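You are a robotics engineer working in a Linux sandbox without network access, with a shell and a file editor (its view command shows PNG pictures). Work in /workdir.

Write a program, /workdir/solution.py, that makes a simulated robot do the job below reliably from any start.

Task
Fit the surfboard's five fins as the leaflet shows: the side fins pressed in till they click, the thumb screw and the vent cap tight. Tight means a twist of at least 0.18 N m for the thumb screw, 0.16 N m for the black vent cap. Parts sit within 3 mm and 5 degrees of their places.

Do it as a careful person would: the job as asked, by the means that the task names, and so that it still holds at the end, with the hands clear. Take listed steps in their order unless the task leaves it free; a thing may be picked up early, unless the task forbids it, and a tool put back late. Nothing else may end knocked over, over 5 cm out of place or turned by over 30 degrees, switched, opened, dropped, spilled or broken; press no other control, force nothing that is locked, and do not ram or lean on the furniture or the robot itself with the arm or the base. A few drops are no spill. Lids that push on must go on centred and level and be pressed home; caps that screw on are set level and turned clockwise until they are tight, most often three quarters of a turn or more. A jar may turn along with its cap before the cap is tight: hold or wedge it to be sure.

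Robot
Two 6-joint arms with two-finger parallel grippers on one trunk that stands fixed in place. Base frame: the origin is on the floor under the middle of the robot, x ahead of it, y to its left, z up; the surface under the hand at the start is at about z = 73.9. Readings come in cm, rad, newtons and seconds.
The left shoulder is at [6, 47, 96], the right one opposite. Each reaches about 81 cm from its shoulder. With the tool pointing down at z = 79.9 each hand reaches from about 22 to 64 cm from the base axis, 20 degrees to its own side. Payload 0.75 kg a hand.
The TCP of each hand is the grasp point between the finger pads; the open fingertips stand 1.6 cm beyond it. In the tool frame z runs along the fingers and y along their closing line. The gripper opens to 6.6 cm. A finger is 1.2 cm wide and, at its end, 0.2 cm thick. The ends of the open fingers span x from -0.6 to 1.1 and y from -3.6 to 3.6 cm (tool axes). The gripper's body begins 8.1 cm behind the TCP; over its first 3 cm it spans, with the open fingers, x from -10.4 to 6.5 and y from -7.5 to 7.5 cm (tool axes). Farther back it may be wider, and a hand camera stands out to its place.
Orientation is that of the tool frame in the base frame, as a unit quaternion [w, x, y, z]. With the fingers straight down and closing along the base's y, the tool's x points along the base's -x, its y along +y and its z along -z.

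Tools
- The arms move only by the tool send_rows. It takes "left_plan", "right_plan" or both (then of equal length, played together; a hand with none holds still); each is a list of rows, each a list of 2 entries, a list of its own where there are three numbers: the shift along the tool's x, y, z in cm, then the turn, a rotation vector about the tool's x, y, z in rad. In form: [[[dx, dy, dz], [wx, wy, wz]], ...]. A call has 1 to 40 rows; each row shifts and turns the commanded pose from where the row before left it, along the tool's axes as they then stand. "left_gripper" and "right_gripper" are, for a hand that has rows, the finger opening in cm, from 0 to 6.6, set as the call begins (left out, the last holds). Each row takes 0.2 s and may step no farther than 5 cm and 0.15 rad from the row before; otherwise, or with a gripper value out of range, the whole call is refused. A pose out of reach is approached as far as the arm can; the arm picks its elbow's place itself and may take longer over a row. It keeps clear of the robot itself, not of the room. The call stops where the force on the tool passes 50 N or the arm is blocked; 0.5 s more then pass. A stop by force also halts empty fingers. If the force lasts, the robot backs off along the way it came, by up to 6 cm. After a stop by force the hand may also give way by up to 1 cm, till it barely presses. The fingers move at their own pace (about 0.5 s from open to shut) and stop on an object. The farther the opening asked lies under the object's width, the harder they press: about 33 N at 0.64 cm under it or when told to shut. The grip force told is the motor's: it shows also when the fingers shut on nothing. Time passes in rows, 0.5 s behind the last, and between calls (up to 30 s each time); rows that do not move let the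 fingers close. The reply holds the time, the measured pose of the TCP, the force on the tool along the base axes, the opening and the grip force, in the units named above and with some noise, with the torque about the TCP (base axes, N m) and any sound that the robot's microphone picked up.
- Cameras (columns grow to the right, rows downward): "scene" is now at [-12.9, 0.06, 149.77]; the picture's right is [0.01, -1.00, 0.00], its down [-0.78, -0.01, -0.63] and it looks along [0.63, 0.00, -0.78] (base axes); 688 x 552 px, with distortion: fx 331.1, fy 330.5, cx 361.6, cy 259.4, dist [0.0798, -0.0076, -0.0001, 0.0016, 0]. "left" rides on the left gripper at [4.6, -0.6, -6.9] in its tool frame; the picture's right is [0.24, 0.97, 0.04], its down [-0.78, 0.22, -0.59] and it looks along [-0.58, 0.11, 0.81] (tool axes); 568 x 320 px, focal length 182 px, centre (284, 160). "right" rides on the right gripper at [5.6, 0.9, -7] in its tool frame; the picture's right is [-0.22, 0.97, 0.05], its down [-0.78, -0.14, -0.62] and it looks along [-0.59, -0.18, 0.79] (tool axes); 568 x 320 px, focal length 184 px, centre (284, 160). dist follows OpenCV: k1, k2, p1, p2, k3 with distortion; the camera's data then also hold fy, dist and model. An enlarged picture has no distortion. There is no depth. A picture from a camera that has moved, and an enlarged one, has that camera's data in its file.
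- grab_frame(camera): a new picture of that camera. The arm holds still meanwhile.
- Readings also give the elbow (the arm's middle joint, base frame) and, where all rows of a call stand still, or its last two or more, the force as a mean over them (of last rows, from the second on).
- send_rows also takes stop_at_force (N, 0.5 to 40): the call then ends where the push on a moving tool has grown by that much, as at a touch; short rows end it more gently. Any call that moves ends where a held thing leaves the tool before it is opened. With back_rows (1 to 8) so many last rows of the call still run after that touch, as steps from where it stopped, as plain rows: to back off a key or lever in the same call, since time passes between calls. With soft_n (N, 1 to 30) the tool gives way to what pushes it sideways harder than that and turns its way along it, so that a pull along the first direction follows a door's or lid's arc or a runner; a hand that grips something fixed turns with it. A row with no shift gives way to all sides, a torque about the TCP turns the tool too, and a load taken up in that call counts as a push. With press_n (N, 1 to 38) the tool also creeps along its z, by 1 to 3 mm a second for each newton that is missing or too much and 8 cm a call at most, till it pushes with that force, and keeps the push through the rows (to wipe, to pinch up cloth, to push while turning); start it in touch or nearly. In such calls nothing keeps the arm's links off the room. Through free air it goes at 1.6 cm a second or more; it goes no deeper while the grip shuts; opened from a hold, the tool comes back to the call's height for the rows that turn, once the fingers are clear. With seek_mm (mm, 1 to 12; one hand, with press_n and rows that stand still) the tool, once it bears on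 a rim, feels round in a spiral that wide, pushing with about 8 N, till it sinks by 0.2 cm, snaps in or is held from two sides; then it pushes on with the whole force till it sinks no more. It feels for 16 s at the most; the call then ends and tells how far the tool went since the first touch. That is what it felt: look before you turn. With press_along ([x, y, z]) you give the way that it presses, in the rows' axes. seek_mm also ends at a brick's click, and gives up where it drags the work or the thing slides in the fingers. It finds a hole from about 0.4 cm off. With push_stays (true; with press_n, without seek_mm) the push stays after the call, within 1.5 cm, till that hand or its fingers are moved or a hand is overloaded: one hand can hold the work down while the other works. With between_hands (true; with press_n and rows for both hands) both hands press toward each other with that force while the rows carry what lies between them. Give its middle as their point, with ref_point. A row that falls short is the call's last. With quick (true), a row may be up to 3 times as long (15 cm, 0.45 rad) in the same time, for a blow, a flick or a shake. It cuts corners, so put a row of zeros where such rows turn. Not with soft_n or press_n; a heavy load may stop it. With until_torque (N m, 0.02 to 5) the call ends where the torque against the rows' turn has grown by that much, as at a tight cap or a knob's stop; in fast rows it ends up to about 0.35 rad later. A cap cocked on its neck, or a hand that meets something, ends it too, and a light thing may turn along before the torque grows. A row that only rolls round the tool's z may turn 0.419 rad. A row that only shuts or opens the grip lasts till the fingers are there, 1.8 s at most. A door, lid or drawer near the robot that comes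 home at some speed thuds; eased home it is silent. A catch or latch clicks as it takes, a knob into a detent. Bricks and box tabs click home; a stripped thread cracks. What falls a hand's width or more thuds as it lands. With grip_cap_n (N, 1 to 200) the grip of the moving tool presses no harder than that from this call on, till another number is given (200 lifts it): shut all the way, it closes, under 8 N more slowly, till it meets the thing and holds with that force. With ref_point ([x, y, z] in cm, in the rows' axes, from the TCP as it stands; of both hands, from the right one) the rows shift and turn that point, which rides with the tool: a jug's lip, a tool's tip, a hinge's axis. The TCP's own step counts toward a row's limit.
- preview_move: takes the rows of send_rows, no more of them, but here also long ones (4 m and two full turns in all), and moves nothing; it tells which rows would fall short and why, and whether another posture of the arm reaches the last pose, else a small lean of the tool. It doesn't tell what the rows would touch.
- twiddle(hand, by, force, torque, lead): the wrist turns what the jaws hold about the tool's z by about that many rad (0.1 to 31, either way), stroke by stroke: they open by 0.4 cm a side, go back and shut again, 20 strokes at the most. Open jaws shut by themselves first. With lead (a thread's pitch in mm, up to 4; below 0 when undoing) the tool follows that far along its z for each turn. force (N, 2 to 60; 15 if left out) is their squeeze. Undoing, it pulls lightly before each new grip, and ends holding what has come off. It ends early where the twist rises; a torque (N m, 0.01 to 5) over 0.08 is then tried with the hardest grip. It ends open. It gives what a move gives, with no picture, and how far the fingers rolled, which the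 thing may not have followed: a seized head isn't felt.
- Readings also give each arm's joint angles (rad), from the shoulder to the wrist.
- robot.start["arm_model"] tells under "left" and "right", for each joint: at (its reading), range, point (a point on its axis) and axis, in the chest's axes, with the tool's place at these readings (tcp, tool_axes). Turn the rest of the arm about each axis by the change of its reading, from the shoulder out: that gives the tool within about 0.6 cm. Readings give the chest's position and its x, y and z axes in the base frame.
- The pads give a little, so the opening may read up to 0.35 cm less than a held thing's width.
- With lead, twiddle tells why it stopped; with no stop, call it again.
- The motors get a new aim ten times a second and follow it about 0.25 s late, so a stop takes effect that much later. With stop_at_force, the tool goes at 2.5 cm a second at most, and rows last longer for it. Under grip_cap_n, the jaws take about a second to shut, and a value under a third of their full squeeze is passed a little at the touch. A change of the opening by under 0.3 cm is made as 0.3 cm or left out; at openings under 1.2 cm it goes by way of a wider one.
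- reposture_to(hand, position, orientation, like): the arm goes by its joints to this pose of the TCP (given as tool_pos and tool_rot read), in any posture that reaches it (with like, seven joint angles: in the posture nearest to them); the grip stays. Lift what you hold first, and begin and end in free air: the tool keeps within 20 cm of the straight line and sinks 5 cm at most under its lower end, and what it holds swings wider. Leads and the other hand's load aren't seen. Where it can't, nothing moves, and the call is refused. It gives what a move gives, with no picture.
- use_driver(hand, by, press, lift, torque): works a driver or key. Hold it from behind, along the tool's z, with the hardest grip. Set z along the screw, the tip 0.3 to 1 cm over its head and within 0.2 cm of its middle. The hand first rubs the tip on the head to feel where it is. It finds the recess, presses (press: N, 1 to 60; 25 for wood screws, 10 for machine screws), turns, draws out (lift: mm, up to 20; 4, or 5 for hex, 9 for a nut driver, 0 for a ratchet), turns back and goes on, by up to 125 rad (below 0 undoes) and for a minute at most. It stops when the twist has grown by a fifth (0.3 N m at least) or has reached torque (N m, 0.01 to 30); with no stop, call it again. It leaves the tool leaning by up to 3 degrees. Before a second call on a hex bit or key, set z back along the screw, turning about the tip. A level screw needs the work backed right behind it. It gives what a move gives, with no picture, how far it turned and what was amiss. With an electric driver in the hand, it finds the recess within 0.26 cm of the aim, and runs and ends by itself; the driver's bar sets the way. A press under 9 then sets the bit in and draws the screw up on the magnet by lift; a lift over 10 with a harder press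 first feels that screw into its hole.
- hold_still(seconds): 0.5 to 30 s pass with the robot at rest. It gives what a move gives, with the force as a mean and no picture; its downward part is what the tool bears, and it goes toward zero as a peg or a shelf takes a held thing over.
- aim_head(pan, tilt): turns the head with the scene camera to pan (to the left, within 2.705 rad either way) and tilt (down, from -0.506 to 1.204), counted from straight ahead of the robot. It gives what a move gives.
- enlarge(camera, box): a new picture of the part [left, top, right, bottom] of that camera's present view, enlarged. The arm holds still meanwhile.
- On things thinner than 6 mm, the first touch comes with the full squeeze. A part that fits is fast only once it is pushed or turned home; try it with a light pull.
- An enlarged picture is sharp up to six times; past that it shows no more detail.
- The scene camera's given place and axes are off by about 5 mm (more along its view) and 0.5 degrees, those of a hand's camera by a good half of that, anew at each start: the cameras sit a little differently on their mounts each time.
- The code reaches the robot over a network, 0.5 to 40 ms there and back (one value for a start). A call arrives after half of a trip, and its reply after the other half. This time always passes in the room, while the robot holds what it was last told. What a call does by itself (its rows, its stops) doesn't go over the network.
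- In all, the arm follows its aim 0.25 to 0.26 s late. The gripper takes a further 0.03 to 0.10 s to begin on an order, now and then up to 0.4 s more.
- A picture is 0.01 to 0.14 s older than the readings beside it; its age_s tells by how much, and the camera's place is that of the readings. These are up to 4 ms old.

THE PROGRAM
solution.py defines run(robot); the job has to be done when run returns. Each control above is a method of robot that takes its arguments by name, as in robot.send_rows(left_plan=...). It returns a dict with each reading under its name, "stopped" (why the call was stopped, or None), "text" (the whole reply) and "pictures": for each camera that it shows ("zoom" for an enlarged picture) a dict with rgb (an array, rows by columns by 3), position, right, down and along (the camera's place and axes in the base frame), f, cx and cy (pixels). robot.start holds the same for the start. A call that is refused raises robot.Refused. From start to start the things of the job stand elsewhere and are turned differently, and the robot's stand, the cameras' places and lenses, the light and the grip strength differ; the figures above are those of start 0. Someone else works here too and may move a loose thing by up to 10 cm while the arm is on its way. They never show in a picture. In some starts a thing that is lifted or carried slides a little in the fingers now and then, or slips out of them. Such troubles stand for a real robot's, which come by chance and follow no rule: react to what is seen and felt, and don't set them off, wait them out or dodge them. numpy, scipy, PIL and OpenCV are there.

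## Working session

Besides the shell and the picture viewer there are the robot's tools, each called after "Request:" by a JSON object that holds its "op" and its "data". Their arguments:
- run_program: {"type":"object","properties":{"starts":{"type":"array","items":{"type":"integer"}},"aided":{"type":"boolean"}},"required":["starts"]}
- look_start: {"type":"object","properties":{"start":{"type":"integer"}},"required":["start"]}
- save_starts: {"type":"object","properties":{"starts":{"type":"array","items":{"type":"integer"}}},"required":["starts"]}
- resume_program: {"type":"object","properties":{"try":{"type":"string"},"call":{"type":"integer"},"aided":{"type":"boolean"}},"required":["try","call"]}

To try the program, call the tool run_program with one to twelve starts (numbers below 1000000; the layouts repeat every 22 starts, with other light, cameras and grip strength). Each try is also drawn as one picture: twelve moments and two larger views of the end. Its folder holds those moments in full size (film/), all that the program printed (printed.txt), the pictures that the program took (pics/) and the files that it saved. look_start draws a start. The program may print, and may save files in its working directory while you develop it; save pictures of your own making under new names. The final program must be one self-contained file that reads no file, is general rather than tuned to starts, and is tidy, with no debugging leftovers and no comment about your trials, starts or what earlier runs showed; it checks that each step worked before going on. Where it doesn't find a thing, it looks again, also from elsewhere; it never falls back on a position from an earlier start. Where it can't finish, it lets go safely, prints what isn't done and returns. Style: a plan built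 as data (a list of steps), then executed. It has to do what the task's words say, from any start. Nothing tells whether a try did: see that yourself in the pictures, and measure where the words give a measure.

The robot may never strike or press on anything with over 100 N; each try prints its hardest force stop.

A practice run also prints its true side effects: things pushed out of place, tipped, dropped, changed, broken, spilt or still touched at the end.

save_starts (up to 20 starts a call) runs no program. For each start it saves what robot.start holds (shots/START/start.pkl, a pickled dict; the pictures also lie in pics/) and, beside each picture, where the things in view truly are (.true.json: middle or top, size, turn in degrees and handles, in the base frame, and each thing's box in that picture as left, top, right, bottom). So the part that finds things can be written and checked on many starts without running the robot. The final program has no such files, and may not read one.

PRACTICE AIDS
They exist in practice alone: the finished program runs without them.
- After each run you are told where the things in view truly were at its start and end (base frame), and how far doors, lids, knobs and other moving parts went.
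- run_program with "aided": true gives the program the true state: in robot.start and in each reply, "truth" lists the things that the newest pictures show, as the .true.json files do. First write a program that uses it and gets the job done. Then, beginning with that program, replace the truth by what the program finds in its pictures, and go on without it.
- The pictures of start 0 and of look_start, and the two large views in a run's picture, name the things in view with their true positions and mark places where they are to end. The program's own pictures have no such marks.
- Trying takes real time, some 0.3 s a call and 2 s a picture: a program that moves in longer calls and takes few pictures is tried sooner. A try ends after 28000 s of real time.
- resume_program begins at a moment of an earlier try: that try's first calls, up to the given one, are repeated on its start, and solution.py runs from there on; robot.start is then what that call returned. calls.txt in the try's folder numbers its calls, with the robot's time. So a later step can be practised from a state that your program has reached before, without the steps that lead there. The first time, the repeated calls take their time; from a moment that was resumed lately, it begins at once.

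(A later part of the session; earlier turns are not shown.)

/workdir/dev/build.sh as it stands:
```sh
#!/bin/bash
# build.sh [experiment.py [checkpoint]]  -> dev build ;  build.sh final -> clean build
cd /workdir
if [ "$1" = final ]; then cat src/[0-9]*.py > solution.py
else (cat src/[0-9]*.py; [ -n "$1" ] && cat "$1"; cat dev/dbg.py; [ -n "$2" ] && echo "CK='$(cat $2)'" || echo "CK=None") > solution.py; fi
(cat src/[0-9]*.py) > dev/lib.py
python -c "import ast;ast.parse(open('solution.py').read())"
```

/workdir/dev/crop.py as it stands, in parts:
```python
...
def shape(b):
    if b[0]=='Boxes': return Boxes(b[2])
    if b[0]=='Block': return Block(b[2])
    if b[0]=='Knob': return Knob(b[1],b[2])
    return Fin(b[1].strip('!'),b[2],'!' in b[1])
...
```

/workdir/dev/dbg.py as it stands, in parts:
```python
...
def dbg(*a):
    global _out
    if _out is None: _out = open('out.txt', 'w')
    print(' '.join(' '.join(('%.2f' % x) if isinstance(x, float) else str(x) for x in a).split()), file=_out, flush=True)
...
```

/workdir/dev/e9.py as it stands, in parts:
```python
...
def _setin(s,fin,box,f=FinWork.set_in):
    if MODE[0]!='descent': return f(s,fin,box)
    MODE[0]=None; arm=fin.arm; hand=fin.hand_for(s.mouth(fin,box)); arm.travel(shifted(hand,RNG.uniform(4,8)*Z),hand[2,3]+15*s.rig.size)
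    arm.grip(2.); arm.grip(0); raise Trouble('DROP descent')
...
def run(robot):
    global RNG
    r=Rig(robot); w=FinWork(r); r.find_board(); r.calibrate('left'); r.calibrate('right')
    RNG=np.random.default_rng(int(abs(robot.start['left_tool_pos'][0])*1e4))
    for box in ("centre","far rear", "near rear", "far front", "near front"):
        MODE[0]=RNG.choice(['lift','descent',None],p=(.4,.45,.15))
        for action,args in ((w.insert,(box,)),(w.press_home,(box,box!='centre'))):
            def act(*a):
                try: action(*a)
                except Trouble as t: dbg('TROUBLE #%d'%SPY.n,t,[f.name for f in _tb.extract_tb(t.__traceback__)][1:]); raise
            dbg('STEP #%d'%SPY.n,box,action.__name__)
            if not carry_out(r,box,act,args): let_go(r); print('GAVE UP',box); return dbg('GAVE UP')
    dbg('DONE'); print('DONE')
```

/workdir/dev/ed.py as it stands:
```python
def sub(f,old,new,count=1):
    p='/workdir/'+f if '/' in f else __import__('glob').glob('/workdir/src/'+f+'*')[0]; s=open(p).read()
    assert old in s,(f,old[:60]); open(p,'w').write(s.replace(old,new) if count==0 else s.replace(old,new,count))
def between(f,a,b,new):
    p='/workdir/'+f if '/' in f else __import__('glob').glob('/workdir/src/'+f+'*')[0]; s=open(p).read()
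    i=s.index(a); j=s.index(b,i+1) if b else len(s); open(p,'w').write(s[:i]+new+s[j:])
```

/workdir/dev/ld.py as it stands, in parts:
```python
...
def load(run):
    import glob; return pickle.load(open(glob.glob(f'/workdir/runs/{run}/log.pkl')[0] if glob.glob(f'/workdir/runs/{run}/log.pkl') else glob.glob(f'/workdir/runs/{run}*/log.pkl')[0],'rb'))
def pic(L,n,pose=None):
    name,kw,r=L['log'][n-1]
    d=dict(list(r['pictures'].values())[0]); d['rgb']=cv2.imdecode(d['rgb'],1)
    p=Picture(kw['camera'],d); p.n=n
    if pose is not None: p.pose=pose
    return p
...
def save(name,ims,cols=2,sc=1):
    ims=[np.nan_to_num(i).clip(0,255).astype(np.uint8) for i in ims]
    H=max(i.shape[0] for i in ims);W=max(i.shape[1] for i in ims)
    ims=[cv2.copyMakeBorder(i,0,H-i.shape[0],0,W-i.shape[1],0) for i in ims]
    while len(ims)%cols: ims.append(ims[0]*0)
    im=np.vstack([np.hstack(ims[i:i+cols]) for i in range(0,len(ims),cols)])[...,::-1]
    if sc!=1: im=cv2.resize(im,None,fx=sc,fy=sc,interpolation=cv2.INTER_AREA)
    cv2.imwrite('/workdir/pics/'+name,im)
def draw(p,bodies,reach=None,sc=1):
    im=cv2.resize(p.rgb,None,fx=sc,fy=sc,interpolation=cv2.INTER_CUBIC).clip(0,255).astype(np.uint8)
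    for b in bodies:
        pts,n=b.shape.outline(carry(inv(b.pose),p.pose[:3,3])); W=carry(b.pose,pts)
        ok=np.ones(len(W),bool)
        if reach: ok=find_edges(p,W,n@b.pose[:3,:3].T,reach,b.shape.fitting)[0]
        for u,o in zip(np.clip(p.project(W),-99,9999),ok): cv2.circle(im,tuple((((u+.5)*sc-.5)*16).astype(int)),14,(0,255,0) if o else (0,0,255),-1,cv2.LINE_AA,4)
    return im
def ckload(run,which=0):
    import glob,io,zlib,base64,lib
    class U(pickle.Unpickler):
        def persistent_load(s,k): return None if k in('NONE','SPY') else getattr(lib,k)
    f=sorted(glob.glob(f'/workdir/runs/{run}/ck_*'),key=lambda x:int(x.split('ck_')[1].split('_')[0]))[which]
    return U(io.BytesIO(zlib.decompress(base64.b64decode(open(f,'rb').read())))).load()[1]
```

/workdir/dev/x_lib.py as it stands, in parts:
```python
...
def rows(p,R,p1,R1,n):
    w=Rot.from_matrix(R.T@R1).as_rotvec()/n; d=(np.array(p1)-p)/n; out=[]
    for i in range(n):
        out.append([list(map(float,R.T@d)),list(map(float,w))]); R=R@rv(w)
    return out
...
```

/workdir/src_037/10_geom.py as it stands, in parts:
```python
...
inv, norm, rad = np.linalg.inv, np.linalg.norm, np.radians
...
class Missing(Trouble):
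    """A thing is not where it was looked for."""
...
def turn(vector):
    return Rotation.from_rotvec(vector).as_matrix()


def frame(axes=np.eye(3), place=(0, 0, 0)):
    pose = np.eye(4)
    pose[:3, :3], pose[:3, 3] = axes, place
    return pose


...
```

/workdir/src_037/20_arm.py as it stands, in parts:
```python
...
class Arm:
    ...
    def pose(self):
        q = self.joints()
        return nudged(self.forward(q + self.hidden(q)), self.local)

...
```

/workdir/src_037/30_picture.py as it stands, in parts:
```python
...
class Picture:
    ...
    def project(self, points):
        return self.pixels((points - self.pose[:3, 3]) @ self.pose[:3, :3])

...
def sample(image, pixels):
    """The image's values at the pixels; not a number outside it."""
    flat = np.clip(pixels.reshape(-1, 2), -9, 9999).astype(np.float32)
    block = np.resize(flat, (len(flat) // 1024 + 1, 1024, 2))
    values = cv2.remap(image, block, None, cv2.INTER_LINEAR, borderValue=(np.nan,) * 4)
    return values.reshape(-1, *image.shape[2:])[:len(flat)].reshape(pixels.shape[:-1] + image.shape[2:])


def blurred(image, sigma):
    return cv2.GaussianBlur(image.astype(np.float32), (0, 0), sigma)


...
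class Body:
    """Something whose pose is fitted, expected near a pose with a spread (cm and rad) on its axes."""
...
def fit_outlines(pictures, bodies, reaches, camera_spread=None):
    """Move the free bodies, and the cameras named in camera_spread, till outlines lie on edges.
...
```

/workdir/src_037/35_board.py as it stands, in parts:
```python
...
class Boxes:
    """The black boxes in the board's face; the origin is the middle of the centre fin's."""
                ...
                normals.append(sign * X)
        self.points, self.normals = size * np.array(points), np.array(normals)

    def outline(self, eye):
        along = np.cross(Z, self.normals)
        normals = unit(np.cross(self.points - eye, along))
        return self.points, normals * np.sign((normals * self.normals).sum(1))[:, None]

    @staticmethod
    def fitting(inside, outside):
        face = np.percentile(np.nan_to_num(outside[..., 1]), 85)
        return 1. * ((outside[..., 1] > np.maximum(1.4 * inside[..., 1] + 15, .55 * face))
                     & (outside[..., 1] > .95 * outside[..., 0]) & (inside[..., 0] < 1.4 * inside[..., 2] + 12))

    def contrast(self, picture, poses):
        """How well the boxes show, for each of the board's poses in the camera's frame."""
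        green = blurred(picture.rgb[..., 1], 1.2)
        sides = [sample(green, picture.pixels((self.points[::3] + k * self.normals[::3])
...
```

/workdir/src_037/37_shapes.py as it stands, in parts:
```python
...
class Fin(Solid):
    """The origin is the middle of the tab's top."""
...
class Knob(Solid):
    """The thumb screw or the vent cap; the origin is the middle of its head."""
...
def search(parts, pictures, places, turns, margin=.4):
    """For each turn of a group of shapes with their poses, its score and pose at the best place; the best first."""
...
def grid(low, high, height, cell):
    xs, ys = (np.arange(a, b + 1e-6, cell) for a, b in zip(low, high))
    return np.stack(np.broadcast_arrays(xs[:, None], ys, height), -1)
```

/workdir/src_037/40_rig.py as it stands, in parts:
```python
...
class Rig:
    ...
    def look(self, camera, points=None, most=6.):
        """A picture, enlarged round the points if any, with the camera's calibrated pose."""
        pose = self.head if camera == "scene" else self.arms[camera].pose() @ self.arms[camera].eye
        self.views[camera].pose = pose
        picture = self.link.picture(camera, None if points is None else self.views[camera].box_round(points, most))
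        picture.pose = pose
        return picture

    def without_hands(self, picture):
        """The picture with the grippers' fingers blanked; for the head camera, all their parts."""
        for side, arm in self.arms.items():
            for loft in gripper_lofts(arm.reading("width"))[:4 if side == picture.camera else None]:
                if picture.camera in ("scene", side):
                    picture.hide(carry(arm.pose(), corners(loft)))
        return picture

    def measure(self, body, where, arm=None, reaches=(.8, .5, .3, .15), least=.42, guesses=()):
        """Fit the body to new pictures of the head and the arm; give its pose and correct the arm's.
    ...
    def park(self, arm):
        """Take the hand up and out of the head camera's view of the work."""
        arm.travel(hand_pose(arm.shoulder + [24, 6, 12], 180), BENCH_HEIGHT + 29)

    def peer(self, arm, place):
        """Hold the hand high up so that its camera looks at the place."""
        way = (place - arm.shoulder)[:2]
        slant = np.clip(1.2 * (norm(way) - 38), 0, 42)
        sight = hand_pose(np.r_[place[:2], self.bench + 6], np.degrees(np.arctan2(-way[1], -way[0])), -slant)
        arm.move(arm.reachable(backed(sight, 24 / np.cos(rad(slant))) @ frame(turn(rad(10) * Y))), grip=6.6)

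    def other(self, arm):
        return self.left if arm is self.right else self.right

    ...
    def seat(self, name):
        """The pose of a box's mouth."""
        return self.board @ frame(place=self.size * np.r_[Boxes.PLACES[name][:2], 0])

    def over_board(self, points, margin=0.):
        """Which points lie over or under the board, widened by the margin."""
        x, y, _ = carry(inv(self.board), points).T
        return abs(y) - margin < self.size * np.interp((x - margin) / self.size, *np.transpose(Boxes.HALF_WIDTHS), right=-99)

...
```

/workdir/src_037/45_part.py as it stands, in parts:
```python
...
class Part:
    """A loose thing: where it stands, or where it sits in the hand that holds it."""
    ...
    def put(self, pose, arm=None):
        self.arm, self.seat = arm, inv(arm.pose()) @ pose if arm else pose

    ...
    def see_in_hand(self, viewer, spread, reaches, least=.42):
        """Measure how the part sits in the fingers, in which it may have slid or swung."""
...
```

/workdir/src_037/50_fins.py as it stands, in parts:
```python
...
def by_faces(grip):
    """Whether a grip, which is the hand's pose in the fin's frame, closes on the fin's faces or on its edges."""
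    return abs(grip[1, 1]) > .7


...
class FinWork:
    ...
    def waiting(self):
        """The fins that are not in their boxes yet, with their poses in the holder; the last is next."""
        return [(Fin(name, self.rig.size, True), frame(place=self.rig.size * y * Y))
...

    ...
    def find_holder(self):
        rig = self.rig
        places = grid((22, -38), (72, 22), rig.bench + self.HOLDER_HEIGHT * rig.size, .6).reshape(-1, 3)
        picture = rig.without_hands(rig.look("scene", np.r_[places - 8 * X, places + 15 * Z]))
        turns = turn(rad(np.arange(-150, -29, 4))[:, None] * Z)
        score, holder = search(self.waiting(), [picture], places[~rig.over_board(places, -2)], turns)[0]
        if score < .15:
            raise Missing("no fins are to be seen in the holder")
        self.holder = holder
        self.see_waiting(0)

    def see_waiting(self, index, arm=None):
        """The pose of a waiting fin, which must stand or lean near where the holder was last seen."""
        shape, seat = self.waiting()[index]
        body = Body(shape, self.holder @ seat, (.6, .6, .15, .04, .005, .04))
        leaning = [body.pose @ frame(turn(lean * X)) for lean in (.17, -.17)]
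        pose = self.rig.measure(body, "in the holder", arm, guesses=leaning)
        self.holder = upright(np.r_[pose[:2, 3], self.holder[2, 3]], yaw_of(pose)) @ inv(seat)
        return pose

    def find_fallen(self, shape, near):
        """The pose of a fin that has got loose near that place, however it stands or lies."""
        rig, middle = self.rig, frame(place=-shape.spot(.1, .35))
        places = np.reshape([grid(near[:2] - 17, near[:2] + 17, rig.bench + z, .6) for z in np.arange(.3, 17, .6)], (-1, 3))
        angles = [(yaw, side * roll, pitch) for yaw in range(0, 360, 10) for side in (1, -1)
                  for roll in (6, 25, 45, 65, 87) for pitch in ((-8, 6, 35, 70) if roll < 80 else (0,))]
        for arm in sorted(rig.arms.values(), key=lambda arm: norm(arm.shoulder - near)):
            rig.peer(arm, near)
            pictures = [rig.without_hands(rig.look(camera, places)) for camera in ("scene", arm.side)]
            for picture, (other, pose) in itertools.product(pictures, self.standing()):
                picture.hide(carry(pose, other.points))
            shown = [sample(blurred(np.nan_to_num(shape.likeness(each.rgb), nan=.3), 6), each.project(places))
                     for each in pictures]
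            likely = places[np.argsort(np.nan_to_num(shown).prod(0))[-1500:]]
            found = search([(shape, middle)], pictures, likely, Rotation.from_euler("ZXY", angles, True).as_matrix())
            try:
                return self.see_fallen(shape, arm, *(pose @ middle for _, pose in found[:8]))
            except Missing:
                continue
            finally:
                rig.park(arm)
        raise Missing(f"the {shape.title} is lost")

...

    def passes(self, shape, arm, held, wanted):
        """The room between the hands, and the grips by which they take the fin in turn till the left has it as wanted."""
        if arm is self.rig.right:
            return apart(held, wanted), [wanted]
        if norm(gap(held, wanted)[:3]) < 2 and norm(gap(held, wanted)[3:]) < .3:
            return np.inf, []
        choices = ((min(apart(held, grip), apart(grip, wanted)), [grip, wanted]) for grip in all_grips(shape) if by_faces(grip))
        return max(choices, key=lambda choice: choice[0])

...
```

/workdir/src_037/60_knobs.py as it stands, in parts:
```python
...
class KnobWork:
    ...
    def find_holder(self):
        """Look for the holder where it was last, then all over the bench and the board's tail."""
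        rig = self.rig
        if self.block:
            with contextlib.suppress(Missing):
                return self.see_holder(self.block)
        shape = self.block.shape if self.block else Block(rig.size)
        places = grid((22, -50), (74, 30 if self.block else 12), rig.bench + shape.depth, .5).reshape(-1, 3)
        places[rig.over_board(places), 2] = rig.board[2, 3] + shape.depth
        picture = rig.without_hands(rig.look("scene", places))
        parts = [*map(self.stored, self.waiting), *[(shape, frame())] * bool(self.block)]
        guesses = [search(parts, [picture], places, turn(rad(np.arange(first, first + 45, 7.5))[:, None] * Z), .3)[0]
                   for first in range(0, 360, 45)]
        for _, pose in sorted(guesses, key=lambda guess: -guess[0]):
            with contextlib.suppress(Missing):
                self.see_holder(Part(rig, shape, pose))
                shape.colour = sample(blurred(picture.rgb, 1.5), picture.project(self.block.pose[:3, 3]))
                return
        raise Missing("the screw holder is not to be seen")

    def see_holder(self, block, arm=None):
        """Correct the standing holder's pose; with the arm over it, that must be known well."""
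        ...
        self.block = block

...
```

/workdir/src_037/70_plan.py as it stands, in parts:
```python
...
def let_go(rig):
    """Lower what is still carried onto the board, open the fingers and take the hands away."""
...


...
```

```bash
cd /workdir/dev && cat > t11.py <<'E'
from ld import *
import glob,sys
def square(S):
    n=S[:3,1]*np.sign(S[1,1]); return frame(turn(np.cross(n,Y))@S[:3,:3],S[:3,3]*(1,0,1))
for run in sys.argv[1:]:
    L=load(run); r=ckload(run)[0]; a=r.left; by={}; rows=[]
    for f in L['fits']:
        b=f['bodies'][0]
        if b[0]=='Fin' and '!' not in b[1] and f['pics'][-1][1]=='left' and L['log'][f['n']-3][2].get('left_width',9)<1: by.setdefault(f['n'],f)
    for n,f in list(by.items())[:17]:
        r.link.state=L['log'][n-3][2]; a.local=np.zeros(6); H=a.pose(); b=f['bodies'][0]; shape=Fin(b[1],b[2]); boxes=Body(Boxes(r.size),r.board)
        S=square(a.eye@inv(f['pics'][-1][2])@b[3]); s=pic(L,n-1,r.head)
        B=Body(shape,H@S,(.5,.02,.5,.005,.1,.005)); fit_outlines([s],[B,boxes],(1.8,1.2,.8,.5,.3,.15)); row=[]
        for reaches in ((.25,.15,.15),(.15,.15,.15)):
            p=r.without_hands(pic(L,n,H@a.eye)); C=Body(shape,B.pose,(.2,.1,.2,.008,.03,.008)); fit_outlines([s,p],[C,boxes],reaches,{'left':(.15,.004)})
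            S=a.eye@inv(p.pose)@C.pose; row+=[100*S[1,3],10*C.seen['left'],10*C.seen['scene']]
        rows.append(row)
    R=np.round(rows).astype(int).T; print(run[-2:],R[0],R[3],R[1],R[2].min(),R[5].min())
E
(python t11.py 036_start{32,60,65} 037_start68 > o0.txt & python t11.py 037_start{72,73,77,76} > o1.txt; wait); cat o0.txt o1.txt | tr -s ' '
```

```text
32 [1 2 2 6 3 0 3 2 1 6 7 4 2 5 1 3 2] [1 2 2 6 3 0 3 2 1 5 7 4 2 4 1 3 2] [0 0 0 3 3 3 2 1 2 2 2 3 2 2 1 1 1] 6 6
60 [ 4 6 5 1 3 1 4 6 4 7 11 5 4 6 7] [ 4 6 5 1 3 1 4 6 4 7 11 5 4 6 7] [0 1 1 2 2 2 1 1 1 2 2 2 1 1 1] 6 6
65 [ 6 3 8 2 4 6 8 3 0 6 6 -3 4 4 4] [ 6 3 8 2 4 6 9 3 0 6 6 -3 4 4 4] [2 2 2 4 3 4 3 3 4 3 2 3 2 2 3] 5 5
68 [ 5 6 7 4 4 1 2 1 -1 6 5 4 1 3 2] [ 5 6 7 4 4 1 2 1 -1 6 5 4 1 3 2] [1 1 2 4 4 4 4 4 4 3 3 4 2 3 4] 6 6
72 [ 2 -1 3 -1 2 2 -1 1 0 6 6 15 -3 -1 3 13 -4] [ 2 -1 3 -1 2 1 -1 1 -1 6 6 15 -3 -1 3 13 -4] [1 1 1 3 3 3 2 2 3 3 3 3 2 2 2 1 2] 6 6
73 [ 1 3 6 3 2 3 1 4 2 3 5 16 4 4 3] [ 1 3 6 3 3 3 1 4 2 3 5 12 4 4 3] [2 2 2 4 3 4 3 3 4 2 3 4 2 2 3] 6 6
77 [ 3 2 5 -2 4 -2 -1 -2 -3 1 -3 1 -3 -5 -4] [ 3 2 5 -1 4 -2 -1 -2 -3 1 -3 1 -3 -6 -4] [2 2 2 2 2 2 2 2 2 2 2 2 2 3 2] 6 6
76 [3 1 5 4 7 3 3 3 2 3 6 4 6 6 6] [3 1 5 4 7 3 3 3 2 3 6 4 6 5 6] [0 0 1 2 2 2 2 3 4 3 3 3 1 2 2] 6 6
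```

```bash
cd /workdir/dev && python - <<'E'
from ed import *
between('50','''    @staticmethod
    def see_held''','    def passes','''    def see_held(self, fin, viewer):
        """Measure how the fin sits in the hand; held by its faces, it can only slide and swing in the pads' plane."""
        reaches = (1.8, 1.2, .8, .5, .3, .15)
        if not by_faces(fin.seat):
            return fin.see_in_hand(viewer, (.5, .1), reaches)
        normal = fin.seat[:3, 1] * np.sign(fin.seat[1, 1])
        fin.seat = frame(turn(np.cross(normal, Y)) @ fin.seat[:3, :3], fin.seat[:3, 3] * (1, 0, 1))
        if viewer is not fin.arm:
            return fin.see_in_hand(viewer, (.5, .1, .5, .015, .1, .015), reaches)
        fin.see_in_hand(None, (.5, .02, .5, .005, .1, .005), reaches)
        body = Body(fin.shape, fin.pose, (.2, .1, .2, .008, .03, .008))
        fin.put(self.rig.measure(body, "in the hand", viewer, (.2, .15, .15)), viewer)

''')
E
grep -n "^held.*\(screw slid\|vent\)" ../runs/037_start73/out.txt | cut -c1-30; python - <<'E'
from ld import *
import re
L=load('037_start73'); ns=[int(m) for m in re.findall(r'held #(\d+) (?:screw|vent) slid',open('../runs/037_start73/out.txt').read())]
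ims=[]
for n in ns:
    f=[f for f in L['fits'] if f['n']==n][0]; b=f['bodies'][0]; p=pic(L,n-1,f['pics'][0][3]); c=p.project(b[4][:3,3]).astype(int)
    im=draw(p,[Body(Knob(b[1],b[2]),b[4])],sc=3); ims.append(im[3*c[1]-120:3*c[1]+200,3*c[0]-150:3*c[0]+150]); ims.append(pic(L,n).rgb[:,134:434]); print(b[2],p.focal[0]/norm(b[4][:3,3]-p.pose[:3,3])*3)
L=load('036_start37'); n=[k for k in range(139,175) if L['log'][k-1][0]=='enlarge']; r=ckload('036_start37')[0]
for k in n:
    p=pic(L,k,r.head); c=p.project(np.array([60.6,-30.2,75.4])).astype(int)
    if (c>40).all() and (c<p.size-40).all(): ims.append(cv2.resize(p.rgb[c[1]-40:c[1]+40,c[0]-40:c[0]+40],(300,300))); break
save('a.png',ims,5)
E
```

```text
45:held #200 screw slid [-0.06
76:held #510 vent slid [ 0.04 
0.9968754523901878 59.48011884057573
0.9968754523901878 56.628605647701924
```

View /workdir/pics/a.png

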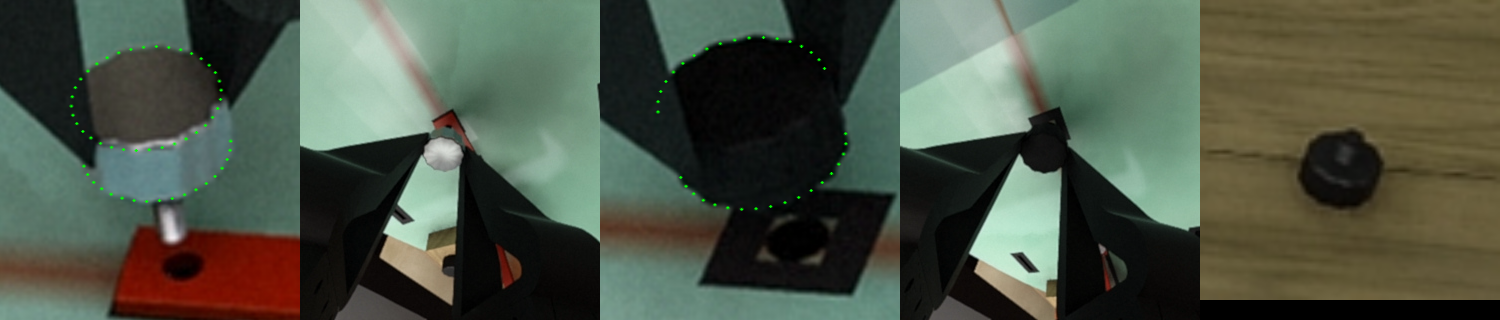

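```bash
cd /workdir/dev && python - <<'E'
from ed import *
sub('40','''    def other(self, arm):''','''    def surveys(self, points):
        """A picture of the points from the head and, if more is asked for, one from the right hand."""
        yield self.without_hands(self.look("scene", points))
        self.peer(self.right, points.mean(0))
        picture = self.without_hands(self.look("right"))
        self.park(self.right)
        yield picture

    def other(self, arm):''')
between('50','''        picture = rig.without_hands(rig.look("scene", np.r_[places - 8''','    def see_waiting','''        turns = turn(rad(np.arange(-150, -29, 4))[:, None] * Z)
        for picture in rig.surveys(np.r_[places - 8 * X, places + 15 * Z]):
            score, holder = search(self.waiting(), [picture], places[~rig.over_board(places, -2)], turns)[0]
            if score > .15:
                self.holder = holder
                with contextlib.suppress(Missing):
                    return self.see_waiting(0)
        raise Missing("no fins are to be seen in the holder")

''')
between('60','''        picture = rig.without_hands(rig.look("scene", places))''','''        raise Missing("the screw holder''','''        parts = [*map(self.stored, self.waiting), *[(shape, frame())] * bool(self.block)]
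        for picture in rig.surveys(places):
            guesses = [search(parts, [picture], places, turn(rad(first + np.arange(0, 45, 7.5))[:, None] * Z), .3)[0]
                       for first in range(0, 360, 45)]
            for _, pose in sorted(guesses, key=lambda guess: -guess[0]):
                with contextlib.suppress(Missing):
                    self.see_holder(Part(rig, shape, pose))
                    shape.colour = sample(blurred(picture.rgb, 1.5), picture.project(self.block.pose[:3, 3]))
                    return
''')
sub('50','grid(near[:2] - 17, near[:2] + 17, rig.bench + z, .6)','grid(near[:2] - 23, near[:2] + 23, rig.bench + z, .6)')
sub('dev/e9.py',"p=(.4,.45,.15)","p=(0,1,0)")
sub('dev/e9.py',"RNG.uniform(4,8)*Z),hand","RNG.uniform(2,5)*Z+RNG.uniform(-1,1)*X),hand")
sub('dev/e9.py',"let_go(r); print('GAVE UP',box); return dbg('GAVE UP')","let_go(r); print('GAVE UP',box); dbg('GAVE UP'); w.fitted[box]=w.waiting()[-1][0]; w.taken=None; break")
E
cd .. && dev/build.sh dev/e9.py
```

```text
(no output)
```

Request:
{"op": "run_program", "data": {"starts": [0,3,11,14,16,17], "aided": true}}

```text
start 0: the program ran to its end; ended at 192 s after 127 calls; force stops 0; side effects: fin centre is still touched; picture: runs/038_start0/film.png
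truly, at the start (base frame, cm): red centre fin middle [54.3, 4.2, 81.8], turned -90.0 degrees; orange fin middle [31.4, 2.2, 80.9], turned -90.0 degrees; orange fin middle [37.0, 2.2, 80.9], turned -90.0 degrees; yellow fin middle [42.6, 2.5, 79.6], turned -90.0 degrees; yellow fin middle [48.2, 2.5, 79.6], turned -90.0 degrees; thumb screw middle [29.5, -14.4, 76.4], turned -139.0 degrees; black vent cap middle [34.9, -12.8, 76.4], turned 54.0 degrees; screw holder middle [32.2, -13.6, 75.0], turned -73.0 degrees; fin holder middle [42.6, 3.4, 75.1], turned -90.0 degrees
truly, at the end (base frame, cm): red centre fin middle [48.3, 24.6, 91.4], turned -87.0 degrees; orange fin middle [31.4, 2.2, 80.9], turned -90.0 degrees; orange fin middle [37.0, 2.2, 80.9], turned -90.0 degrees; yellow fin middle [42.6, 2.5, 79.6], turned -90.0 degrees; yellow fin middle [48.2, 2.5, 79.6], turned -90.0 degrees; thumb screw middle [29.5, -14.4, 76.4], turned -139.0 degrees; black vent cap middle [34.9, -12.8, 76.4], turned 54.0 degrees; fin holder middle [42.6, 3.4, 75.1], turned -90.0 degrees; screw holder middle [32.2, -13.6, 75.0], turned -73.0 degrees
centre: DROP descent
AttributeError: 'NoneType' object has no attribute 'local'

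start 3: the program ran to its end; ended at 505 s after 342 calls; force stops 0; side effects: fin big b is still touched; picture: runs/038_start3/film.png
truly, at the start (base frame, cm): red centre fin middle [59.4, -8.5, 82.2], turned -94.0 degrees; orange fin middle [34.5, -8.8, 81.2], turned -94.0 degrees; orange fin middle [40.6, -9.2, 81.2], turned -94.0 degrees; yellow fin middle [46.6, -9.4, 79.8], turned -94.0 degrees; yellow fin middle [52.7, -9.8, 79.8], turned -94.0 degrees; thumb screw middle [32.6, -23.1, 76.3], turned -63.0 degrees; black vent cap middle [38.5, -24.4, 76.3], turned -124.0 degrees; screw holder middle [35.6, -23.7, 74.9], turned -102.0 degrees; fin holder middle [46.7, -8.4, 75.0], turned -94.0 degrees
truly, at the end (base frame, cm): red centre fin middle [51.1, -18.0, 83.7], turned -93.0 degrees; orange fin middle [34.5, -8.8, 81.2], turned -94.0 degrees; orange fin middle [68.6, 31.2, 88.9], turned -92.0 degrees; yellow fin middle [41.5, 19.4, 86.3], turned -92.0 degrees; yellow fin middle [52.7, -9.9, 79.8], turned -94.0 degrees; thumb screw middle [32.6, -23.1, 76.3], turned -63.0 degrees; black vent cap middle [38.5, -24.4, 76.3], turned -124.0 degrees; screw holder middle [35.6, -23.7, 74.9], turned -102.0 degrees
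centre: DROP descent
centre: the red fin is not to be seen where it fell
centre: the red fin lies out of reach
centre: the red fin lies out of reach
GAVE UP centre
far rear: the yellow fin is not to be seen in the holder
far rear: the yellow fin is not to be seen in the holder
far rear: the yellow fin is not to be seen in the holder
far rear: the yellow fin is not to be seen in the holder
GAVE UP far rear
near rear: DROP descent
far front: DROP descent
AttributeError: 'NoneType' object has no attribute 'local'

start 11: the program ran to its end; ended at 1070 s after 647 calls; force stops 0; side effects: fin big a was dropped, not set down; picture: runs/038_start11/film.png
truly, at the start (base frame, cm): red centre fin middle [57.5, -1.8, 81.7], turned -84.0 degrees; orange fin middle [34.1, -6.3, 80.7], turned -84.0 degrees; orange fin middle [39.9, -5.7, 80.7], turned -84.0 degrees; yellow fin middle [45.6, -4.8, 79.4], turned -82.0 degrees; yellow fin middle [51.4, -4.2, 79.4], turned -84.0 degrees; thumb screw middle [50.2, -23.9, 76.0], turned 44.0 degrees; black vent cap middle [56.0, -23.6, 76.0], turned 67.0 degrees; fin holder middle [45.5, -3.9, 74.7], turned -84.0 degrees; screw holder middle [53.1, -23.8, 74.6], turned -86.0 degrees
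truly, at the end (base frame, cm): red centre fin middle [59.6, 14.9, 82.9], turned -76.0 degrees; orange fin middle [38.9, 33.4, 86.9], turned -91.0 degrees; orange fin middle [65.0, 22.3, 87.2], turned -103.0 degrees; yellow fin middle [46.3, 13.3, 87.0], turned 90.0 degrees; yellow fin middle [69.3, 6.6, 73.8], turned -48.0 degrees; thumb screw middle [50.2, -23.9, 76.0], turned 44.0 degrees; black vent cap middle [56.0, -23.6, 76.0], turned 67.0 degrees; screw holder middle [53.1, -23.8, 74.6], turned -86.0 degrees
centre: DROP descent
centre: the red fin lies out of reach
centre: the red fin lies out of reach
centre: the red fin lies out of reach
GAVE UP centre
far rear: DROP descent
far rear: the yellow fin is lost
far rear: the yellow fin is lost
far rear: the yellow fin is lost
GAVE UP far rear
near rear: DROP descent
near rear: the yellow fin is not to be seen where it fell
near rear: the yellow fin is not to be seen in the hand
near rear: the yellow fin is not to be seen in the hand
GAVE UP near rear
far front: DROP descent
far front: the orange fin lies out of reach
far front: the orange fin lies out of reach
far front: the orange fin lies out of reach
GAVE UP far front
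near front: DROP descent
DONE

start 14: the program ran to its end; ended at 278 s after 182 calls; force stops 0; side effects: fin centre is still touched; picture: runs/038_start14/film.png
truly, at the start (base frame, cm): red centre fin middle [57.8, 0.0, 83.2], turned -74.0 degrees; orange fin middle [35.5, -8.6, 82.2], turned -74.0 degrees; orange fin middle [41.1, -7.0, 82.2], turned -74.0 degrees; yellow fin middle [46.6, -5.1, 80.9], turned -74.0 degrees; yellow fin middle [52.3, -3.5, 80.9], turned -74.0 degrees; thumb screw middle [42.4, -24.3, 77.5], turned 21.0 degrees; black vent cap middle [48.1, -25.7, 77.5], turned -1.0 degrees; fin holder middle [46.4, -4.2, 76.2], turned -74.0 degrees; screw holder middle [45.3, -25.0, 76.1], turned -104.0 degrees
truly, at the end (base frame, cm): red centre fin middle [50.0, 16.7, 93.2], turned -90.0 degrees; orange fin middle [30.8, -10.3, 82.2], turned -76.0 degrees; orange fin middle [36.6, -8.7, 82.2], turned -75.0 degrees; yellow fin middle [42.2, -6.9, 80.9], turned -76.0 degrees; yellow fin middle [47.8, -5.4, 80.9], turned -76.0 degrees; thumb screw middle [42.4, -24.3, 77.5], turned 21.0 degrees; black vent cap middle [48.1, -25.7, 77.5], turned -1.0 degrees; fin holder middle [41.8, -6.0, 76.2], turned -75.0 degrees; screw holder middle [45.3, -25.0, 76.1], turned -104.0 degrees; leaflet middle [76.3, -13.0, 88.4], turned -92.0 degrees
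centre: DROP descent
AttributeError: 'NoneType' object has no attribute 'local'

start 16: the program ran to its end; ended at 141 s after 97 calls; force stops 0; side effects: fin centre is still touched; picture: runs/038_start16/film.png
truly, at the start (base frame, cm): red centre fin middle [55.9, -2.7, 82.8], turned -89.0 degrees; orange fin middle [32.5, -5.3, 81.8], turned -89.0 degrees; orange fin middle [38.2, -5.1, 81.8], turned -89.0 degrees; yellow fin middle [44.0, -4.7, 80.5], turned -89.0 degrees; yellow fin middle [49.7, -4.6, 80.5], turned -89.0 degrees; thumb screw middle [32.6, -27.1, 77.2], turned -162.0 degrees; black vent cap middle [38.0, -29.2, 77.2], turned 168.0 degrees; screw holder middle [35.3, -28.2, 75.9], turned -111.0 degrees; fin holder middle [44.0, -3.8, 76.0], turned -89.0 degrees
truly, at the end (base frame, cm): red centre fin middle [50.9, 15.6, 89.8], turned -90.0 degrees; orange fin middle [32.5, -5.3, 81.8], turned -89.0 degrees; orange fin middle [38.2, -5.2, 81.8], turned -89.0 degrees; yellow fin middle [44.0, -4.8, 80.5], turned -89.0 degrees; yellow fin middle [49.7, -4.6, 80.5], turned -89.0 degrees; thumb screw middle [32.6, -27.1, 77.2], turned -162.0 degrees; black vent cap middle [38.0, -29.2, 77.2], turned 168.0 degrees; fin holder middle [44.0, -3.8, 76.0], turned -89.0 degrees; screw holder middle [35.3, -28.2, 75.9], turned -111.0 degrees
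centre: DROP descent
AttributeError: 'NoneType' object has no attribute 'local'

start 17: the program ran to its end; ended at 633 s after 382 calls; force stops 0; side effects: fin small a is still touched; picture: runs/038_start17/film.png
truly, at the start (base frame, cm): red centre fin middle [54.7, -1.8, 83.1], turned -84.0 degrees; orange fin middle [31.2, -6.4, 82.1], turned -84.0 degrees; orange fin middle [37.0, -5.8, 82.1], turned -84.0 degrees; yellow fin middle [42.8, -4.9, 80.8], turned -84.0 degrees; yellow fin middle [48.6, -4.2, 80.8], turned -84.0 degrees; thumb screw middle [45.0, -22.9, 77.4], turned -148.0 degrees; black vent cap middle [50.8, -21.8, 77.4], turned 152.0 degrees; fin holder middle [42.7, -3.9, 76.1], turned -84.0 degrees; screw holder middle [47.9, -22.4, 76.0], turned -80.0 degrees; leaflet middle [71.5, -13.6, 88.6], turned -96.0 degrees
truly, at the end (base frame, cm): red centre fin middle [52.5, -19.1, 78.8], turned 143.0 degrees; orange fin middle [31.2, -6.4, 82.1], turned -84.0 degrees; orange fin middle [37.0, -5.8, 82.1], turned -84.0 degrees; yellow fin middle [41.1, 21.6, 90.5], turned -91.0 degrees; thumb screw middle [45.0, -22.9, 77.4], turned -148.0 degrees; fin holder middle [42.7, -3.9, 76.1], turned -84.0 degrees; screw holder middle [47.9, -22.5, 76.0], turned -81.0 degrees
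centre: DROP descent
centre: the red fin is lost
centre: the red fin is lost
centre: the red fin is lost
GAVE UP centre
far rear: DROP descent
far rear: the yellow fin is lost
far rear: the yellow fin is lost
far rear: the yellow fin is lost
GAVE UP far rear
near rear: DROP descent
AttributeError: 'NoneType' object has no attribute 'local'
```

```bash
cd /workdir; ls; ls runs | tail -30; wc -l src/*; cat dev/build.sh; cat dev/e5.py
```

```text
dev
pics
runs
shots
solution.py
src
src_019
src_020
src_033
src_037
start0
survey
036_start32
036_start35
036_start37
036_start38
036_start60
036_start61
036_start62
036_start63
036_start64
036_start65
036_start66
036_start67
037_start68
037_start69
037_start70
037_start71
037_start72
037_start73
037_start74
037_start75
037_start76
037_start77
037_start78
037_start79
038_start0
038_start11
038_start14
038_start16
038_start17
038_start3
   78 src/10_geom.py
  303 src/20_arm.py
  154 src/30_picture.py
   44 src/35_board.py
  185 src/37_shapes.py
  222 src/40_rig.py
   93 src/45_part.py
  365 src/50_fins.py
  259 src/60_knobs.py
   57 src/70_plan.py
 1760 total
#!/bin/bash
# build.sh [experiment.py [checkpoint]]  -> dev build ;  build.sh final -> clean build
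cd /workdir
if [ "$1" = final ]; then cat src/[0-9]*.py > solution.py
else (cat src/[0-9]*.py; [ -n "$1" ] && cat "$1"; cat dev/dbg.py; [ -n "$2" ] && echo "CK='$(cat $2)'" || echo "CK=None") > solution.py; fi
(cat src/[0-9]*.py) > dev/lib.py
python -c "import ast;ast.parse(open('solution.py').read())"


def _wrap(cls,name,after):
    f=getattr(cls,name)
    def g(s,*a,**k):
        v=f(s,*a,**k); after(s,v,*a,**k); return v
    setattr(cls,name,g)
_wrap(Part,'bear',lambda s,v,mouth,force,deeper,aside=(0,0): dbg('#%d'%SPY.n,'f',force,np.array(aside) if any(aside) else '',g6(gap(mouth,s.pose)),'F',np.round(s.arm.reading('contact_force')).astype(int)))
_wrap(Part,'sink',lambda s,v,mouth,*a: dbg('sink',s.shape.name,v,s.depth(mouth)))
_wrap(Part,'clasp',lambda s,v,arm: dbg('take #%d'%SPY.n,s.shape.name,arm.side,p6(s.seat),arm.reading('width')))
def _stroke(s,knob,hold,torque,felt,f=KnobWork.stroke):
    n,p,q=len(felt),knob.pose[:3,3],knob.arm.joints()[5]; f(s,knob,hold,torque,felt); dbg('stroke',q-knob.arm.joints()[5],carry(inv(knob.arm.pose()),p),'h',s.height-s.rig.board[2,3],*[round(100*x) for x in felt[n:]])
KnobWork.stroke=_stroke
def _sih(s,viewer,*a,f=Part.see_in_hand):
    b=s.seat; n=len(_fits); f(s,viewer,*a); dbg('held #%d'%SPY.n,s.shape.name,'slid',g6(gap(frame(place=Z),s.seat@inv(b)@frame(place=Z))),'local',viewer.local[:3],len(_fits)-n,*[np.array(list(x['bodies'][0][6].values())) for x in (_fits[n],max(_fits[n:],key=lambda x:sum(x['bodies'][0][6].values())))])
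Part.see_in_hand=_sih
_wrap(KnobWork,'plan_move',lambda s,v,*a: dbg('plan',v[0],p6(v[1]),carry(inv(s.rig.board),v[2][:3,3])))
_wrap(FinWork,'set_in',lambda s,v,fin,box: dbg('in',box,'tilt',np.degrees(tilt_of(v))))
_wrap(FinWork,'way_out',lambda s,v,*a: dbg('drawn',norm(gap(v[0],v[1])[:3])))
_wrap(FinWork,'misfit',lambda s,v,shape,box: dbg('final',box,v is not None and g6(v),s.clicked))
_pt=FinWork.press_on_top
def _press(s,*a):
    b=Arm.bear
    def bb(arm,goals,force,point): b(arm,goals,force,point); dbg('top',force,(arm.pose()@frame(place=(.3,0,1.65)))[:3,3]-point,arm.reading('contact_force'))
    Arm.bear=bb
    try: _pt(s,*a)
    finally: Arm.bear=b
FinWork.press_on_top=_press
def _gr(s,fin,arm,grip,see,f=FinWork.grasp):
    if s.taken:
        h=fin.pose@grip; T=min((t for t in SPY.truth if fin.shape.name in t['name']),key=lambda t:norm(t['centre']-carry(fin.pose,fin.shape.spot(.1,.4))),default=None) if SPY.truth else None; p=fin.shape.points
        dbg('FALLEN',p6(fin.pose),T and (carry(fin.pose,(p.min(0)+p.max(0))/2)-T['centre']),arm.side,'F' if by_faces(grip) else 'E',np.degrees(np.arccos(-h[2,2])),s.room(arm,h,opening_for(grip),s.obstacles()))
    return f(s,fin,arm,grip,see)
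FinWork.grasp=_gr
def run(robot):
    if CK: r,w,k,first=restore()
    else: r=Rig(robot); w=FinWork(r); k=KnobWork(r,w); first=0
    for i,(title,action,args) in list(enumerate(make_plan(r,w,k)))[first:]:
        if i>2: ck(title[:22],r,w,k,i)
        def act(*a):
            try: action(*a)
            except Trouble as t: dbg('TROUBLE #%d'%SPY.n,t,[f.name for f in _tb.extract_tb(t.__traceback__)][1:]); raise
        dbg('STEP #%d'%SPY.n,title)
        if not carry_out(r,title,act,args): let_go(r); print('GAVE UP',title); return dbg('GAVE UP')
        if i==2: show_cal(r)
    dbg('DONE'); print('DONE')
```

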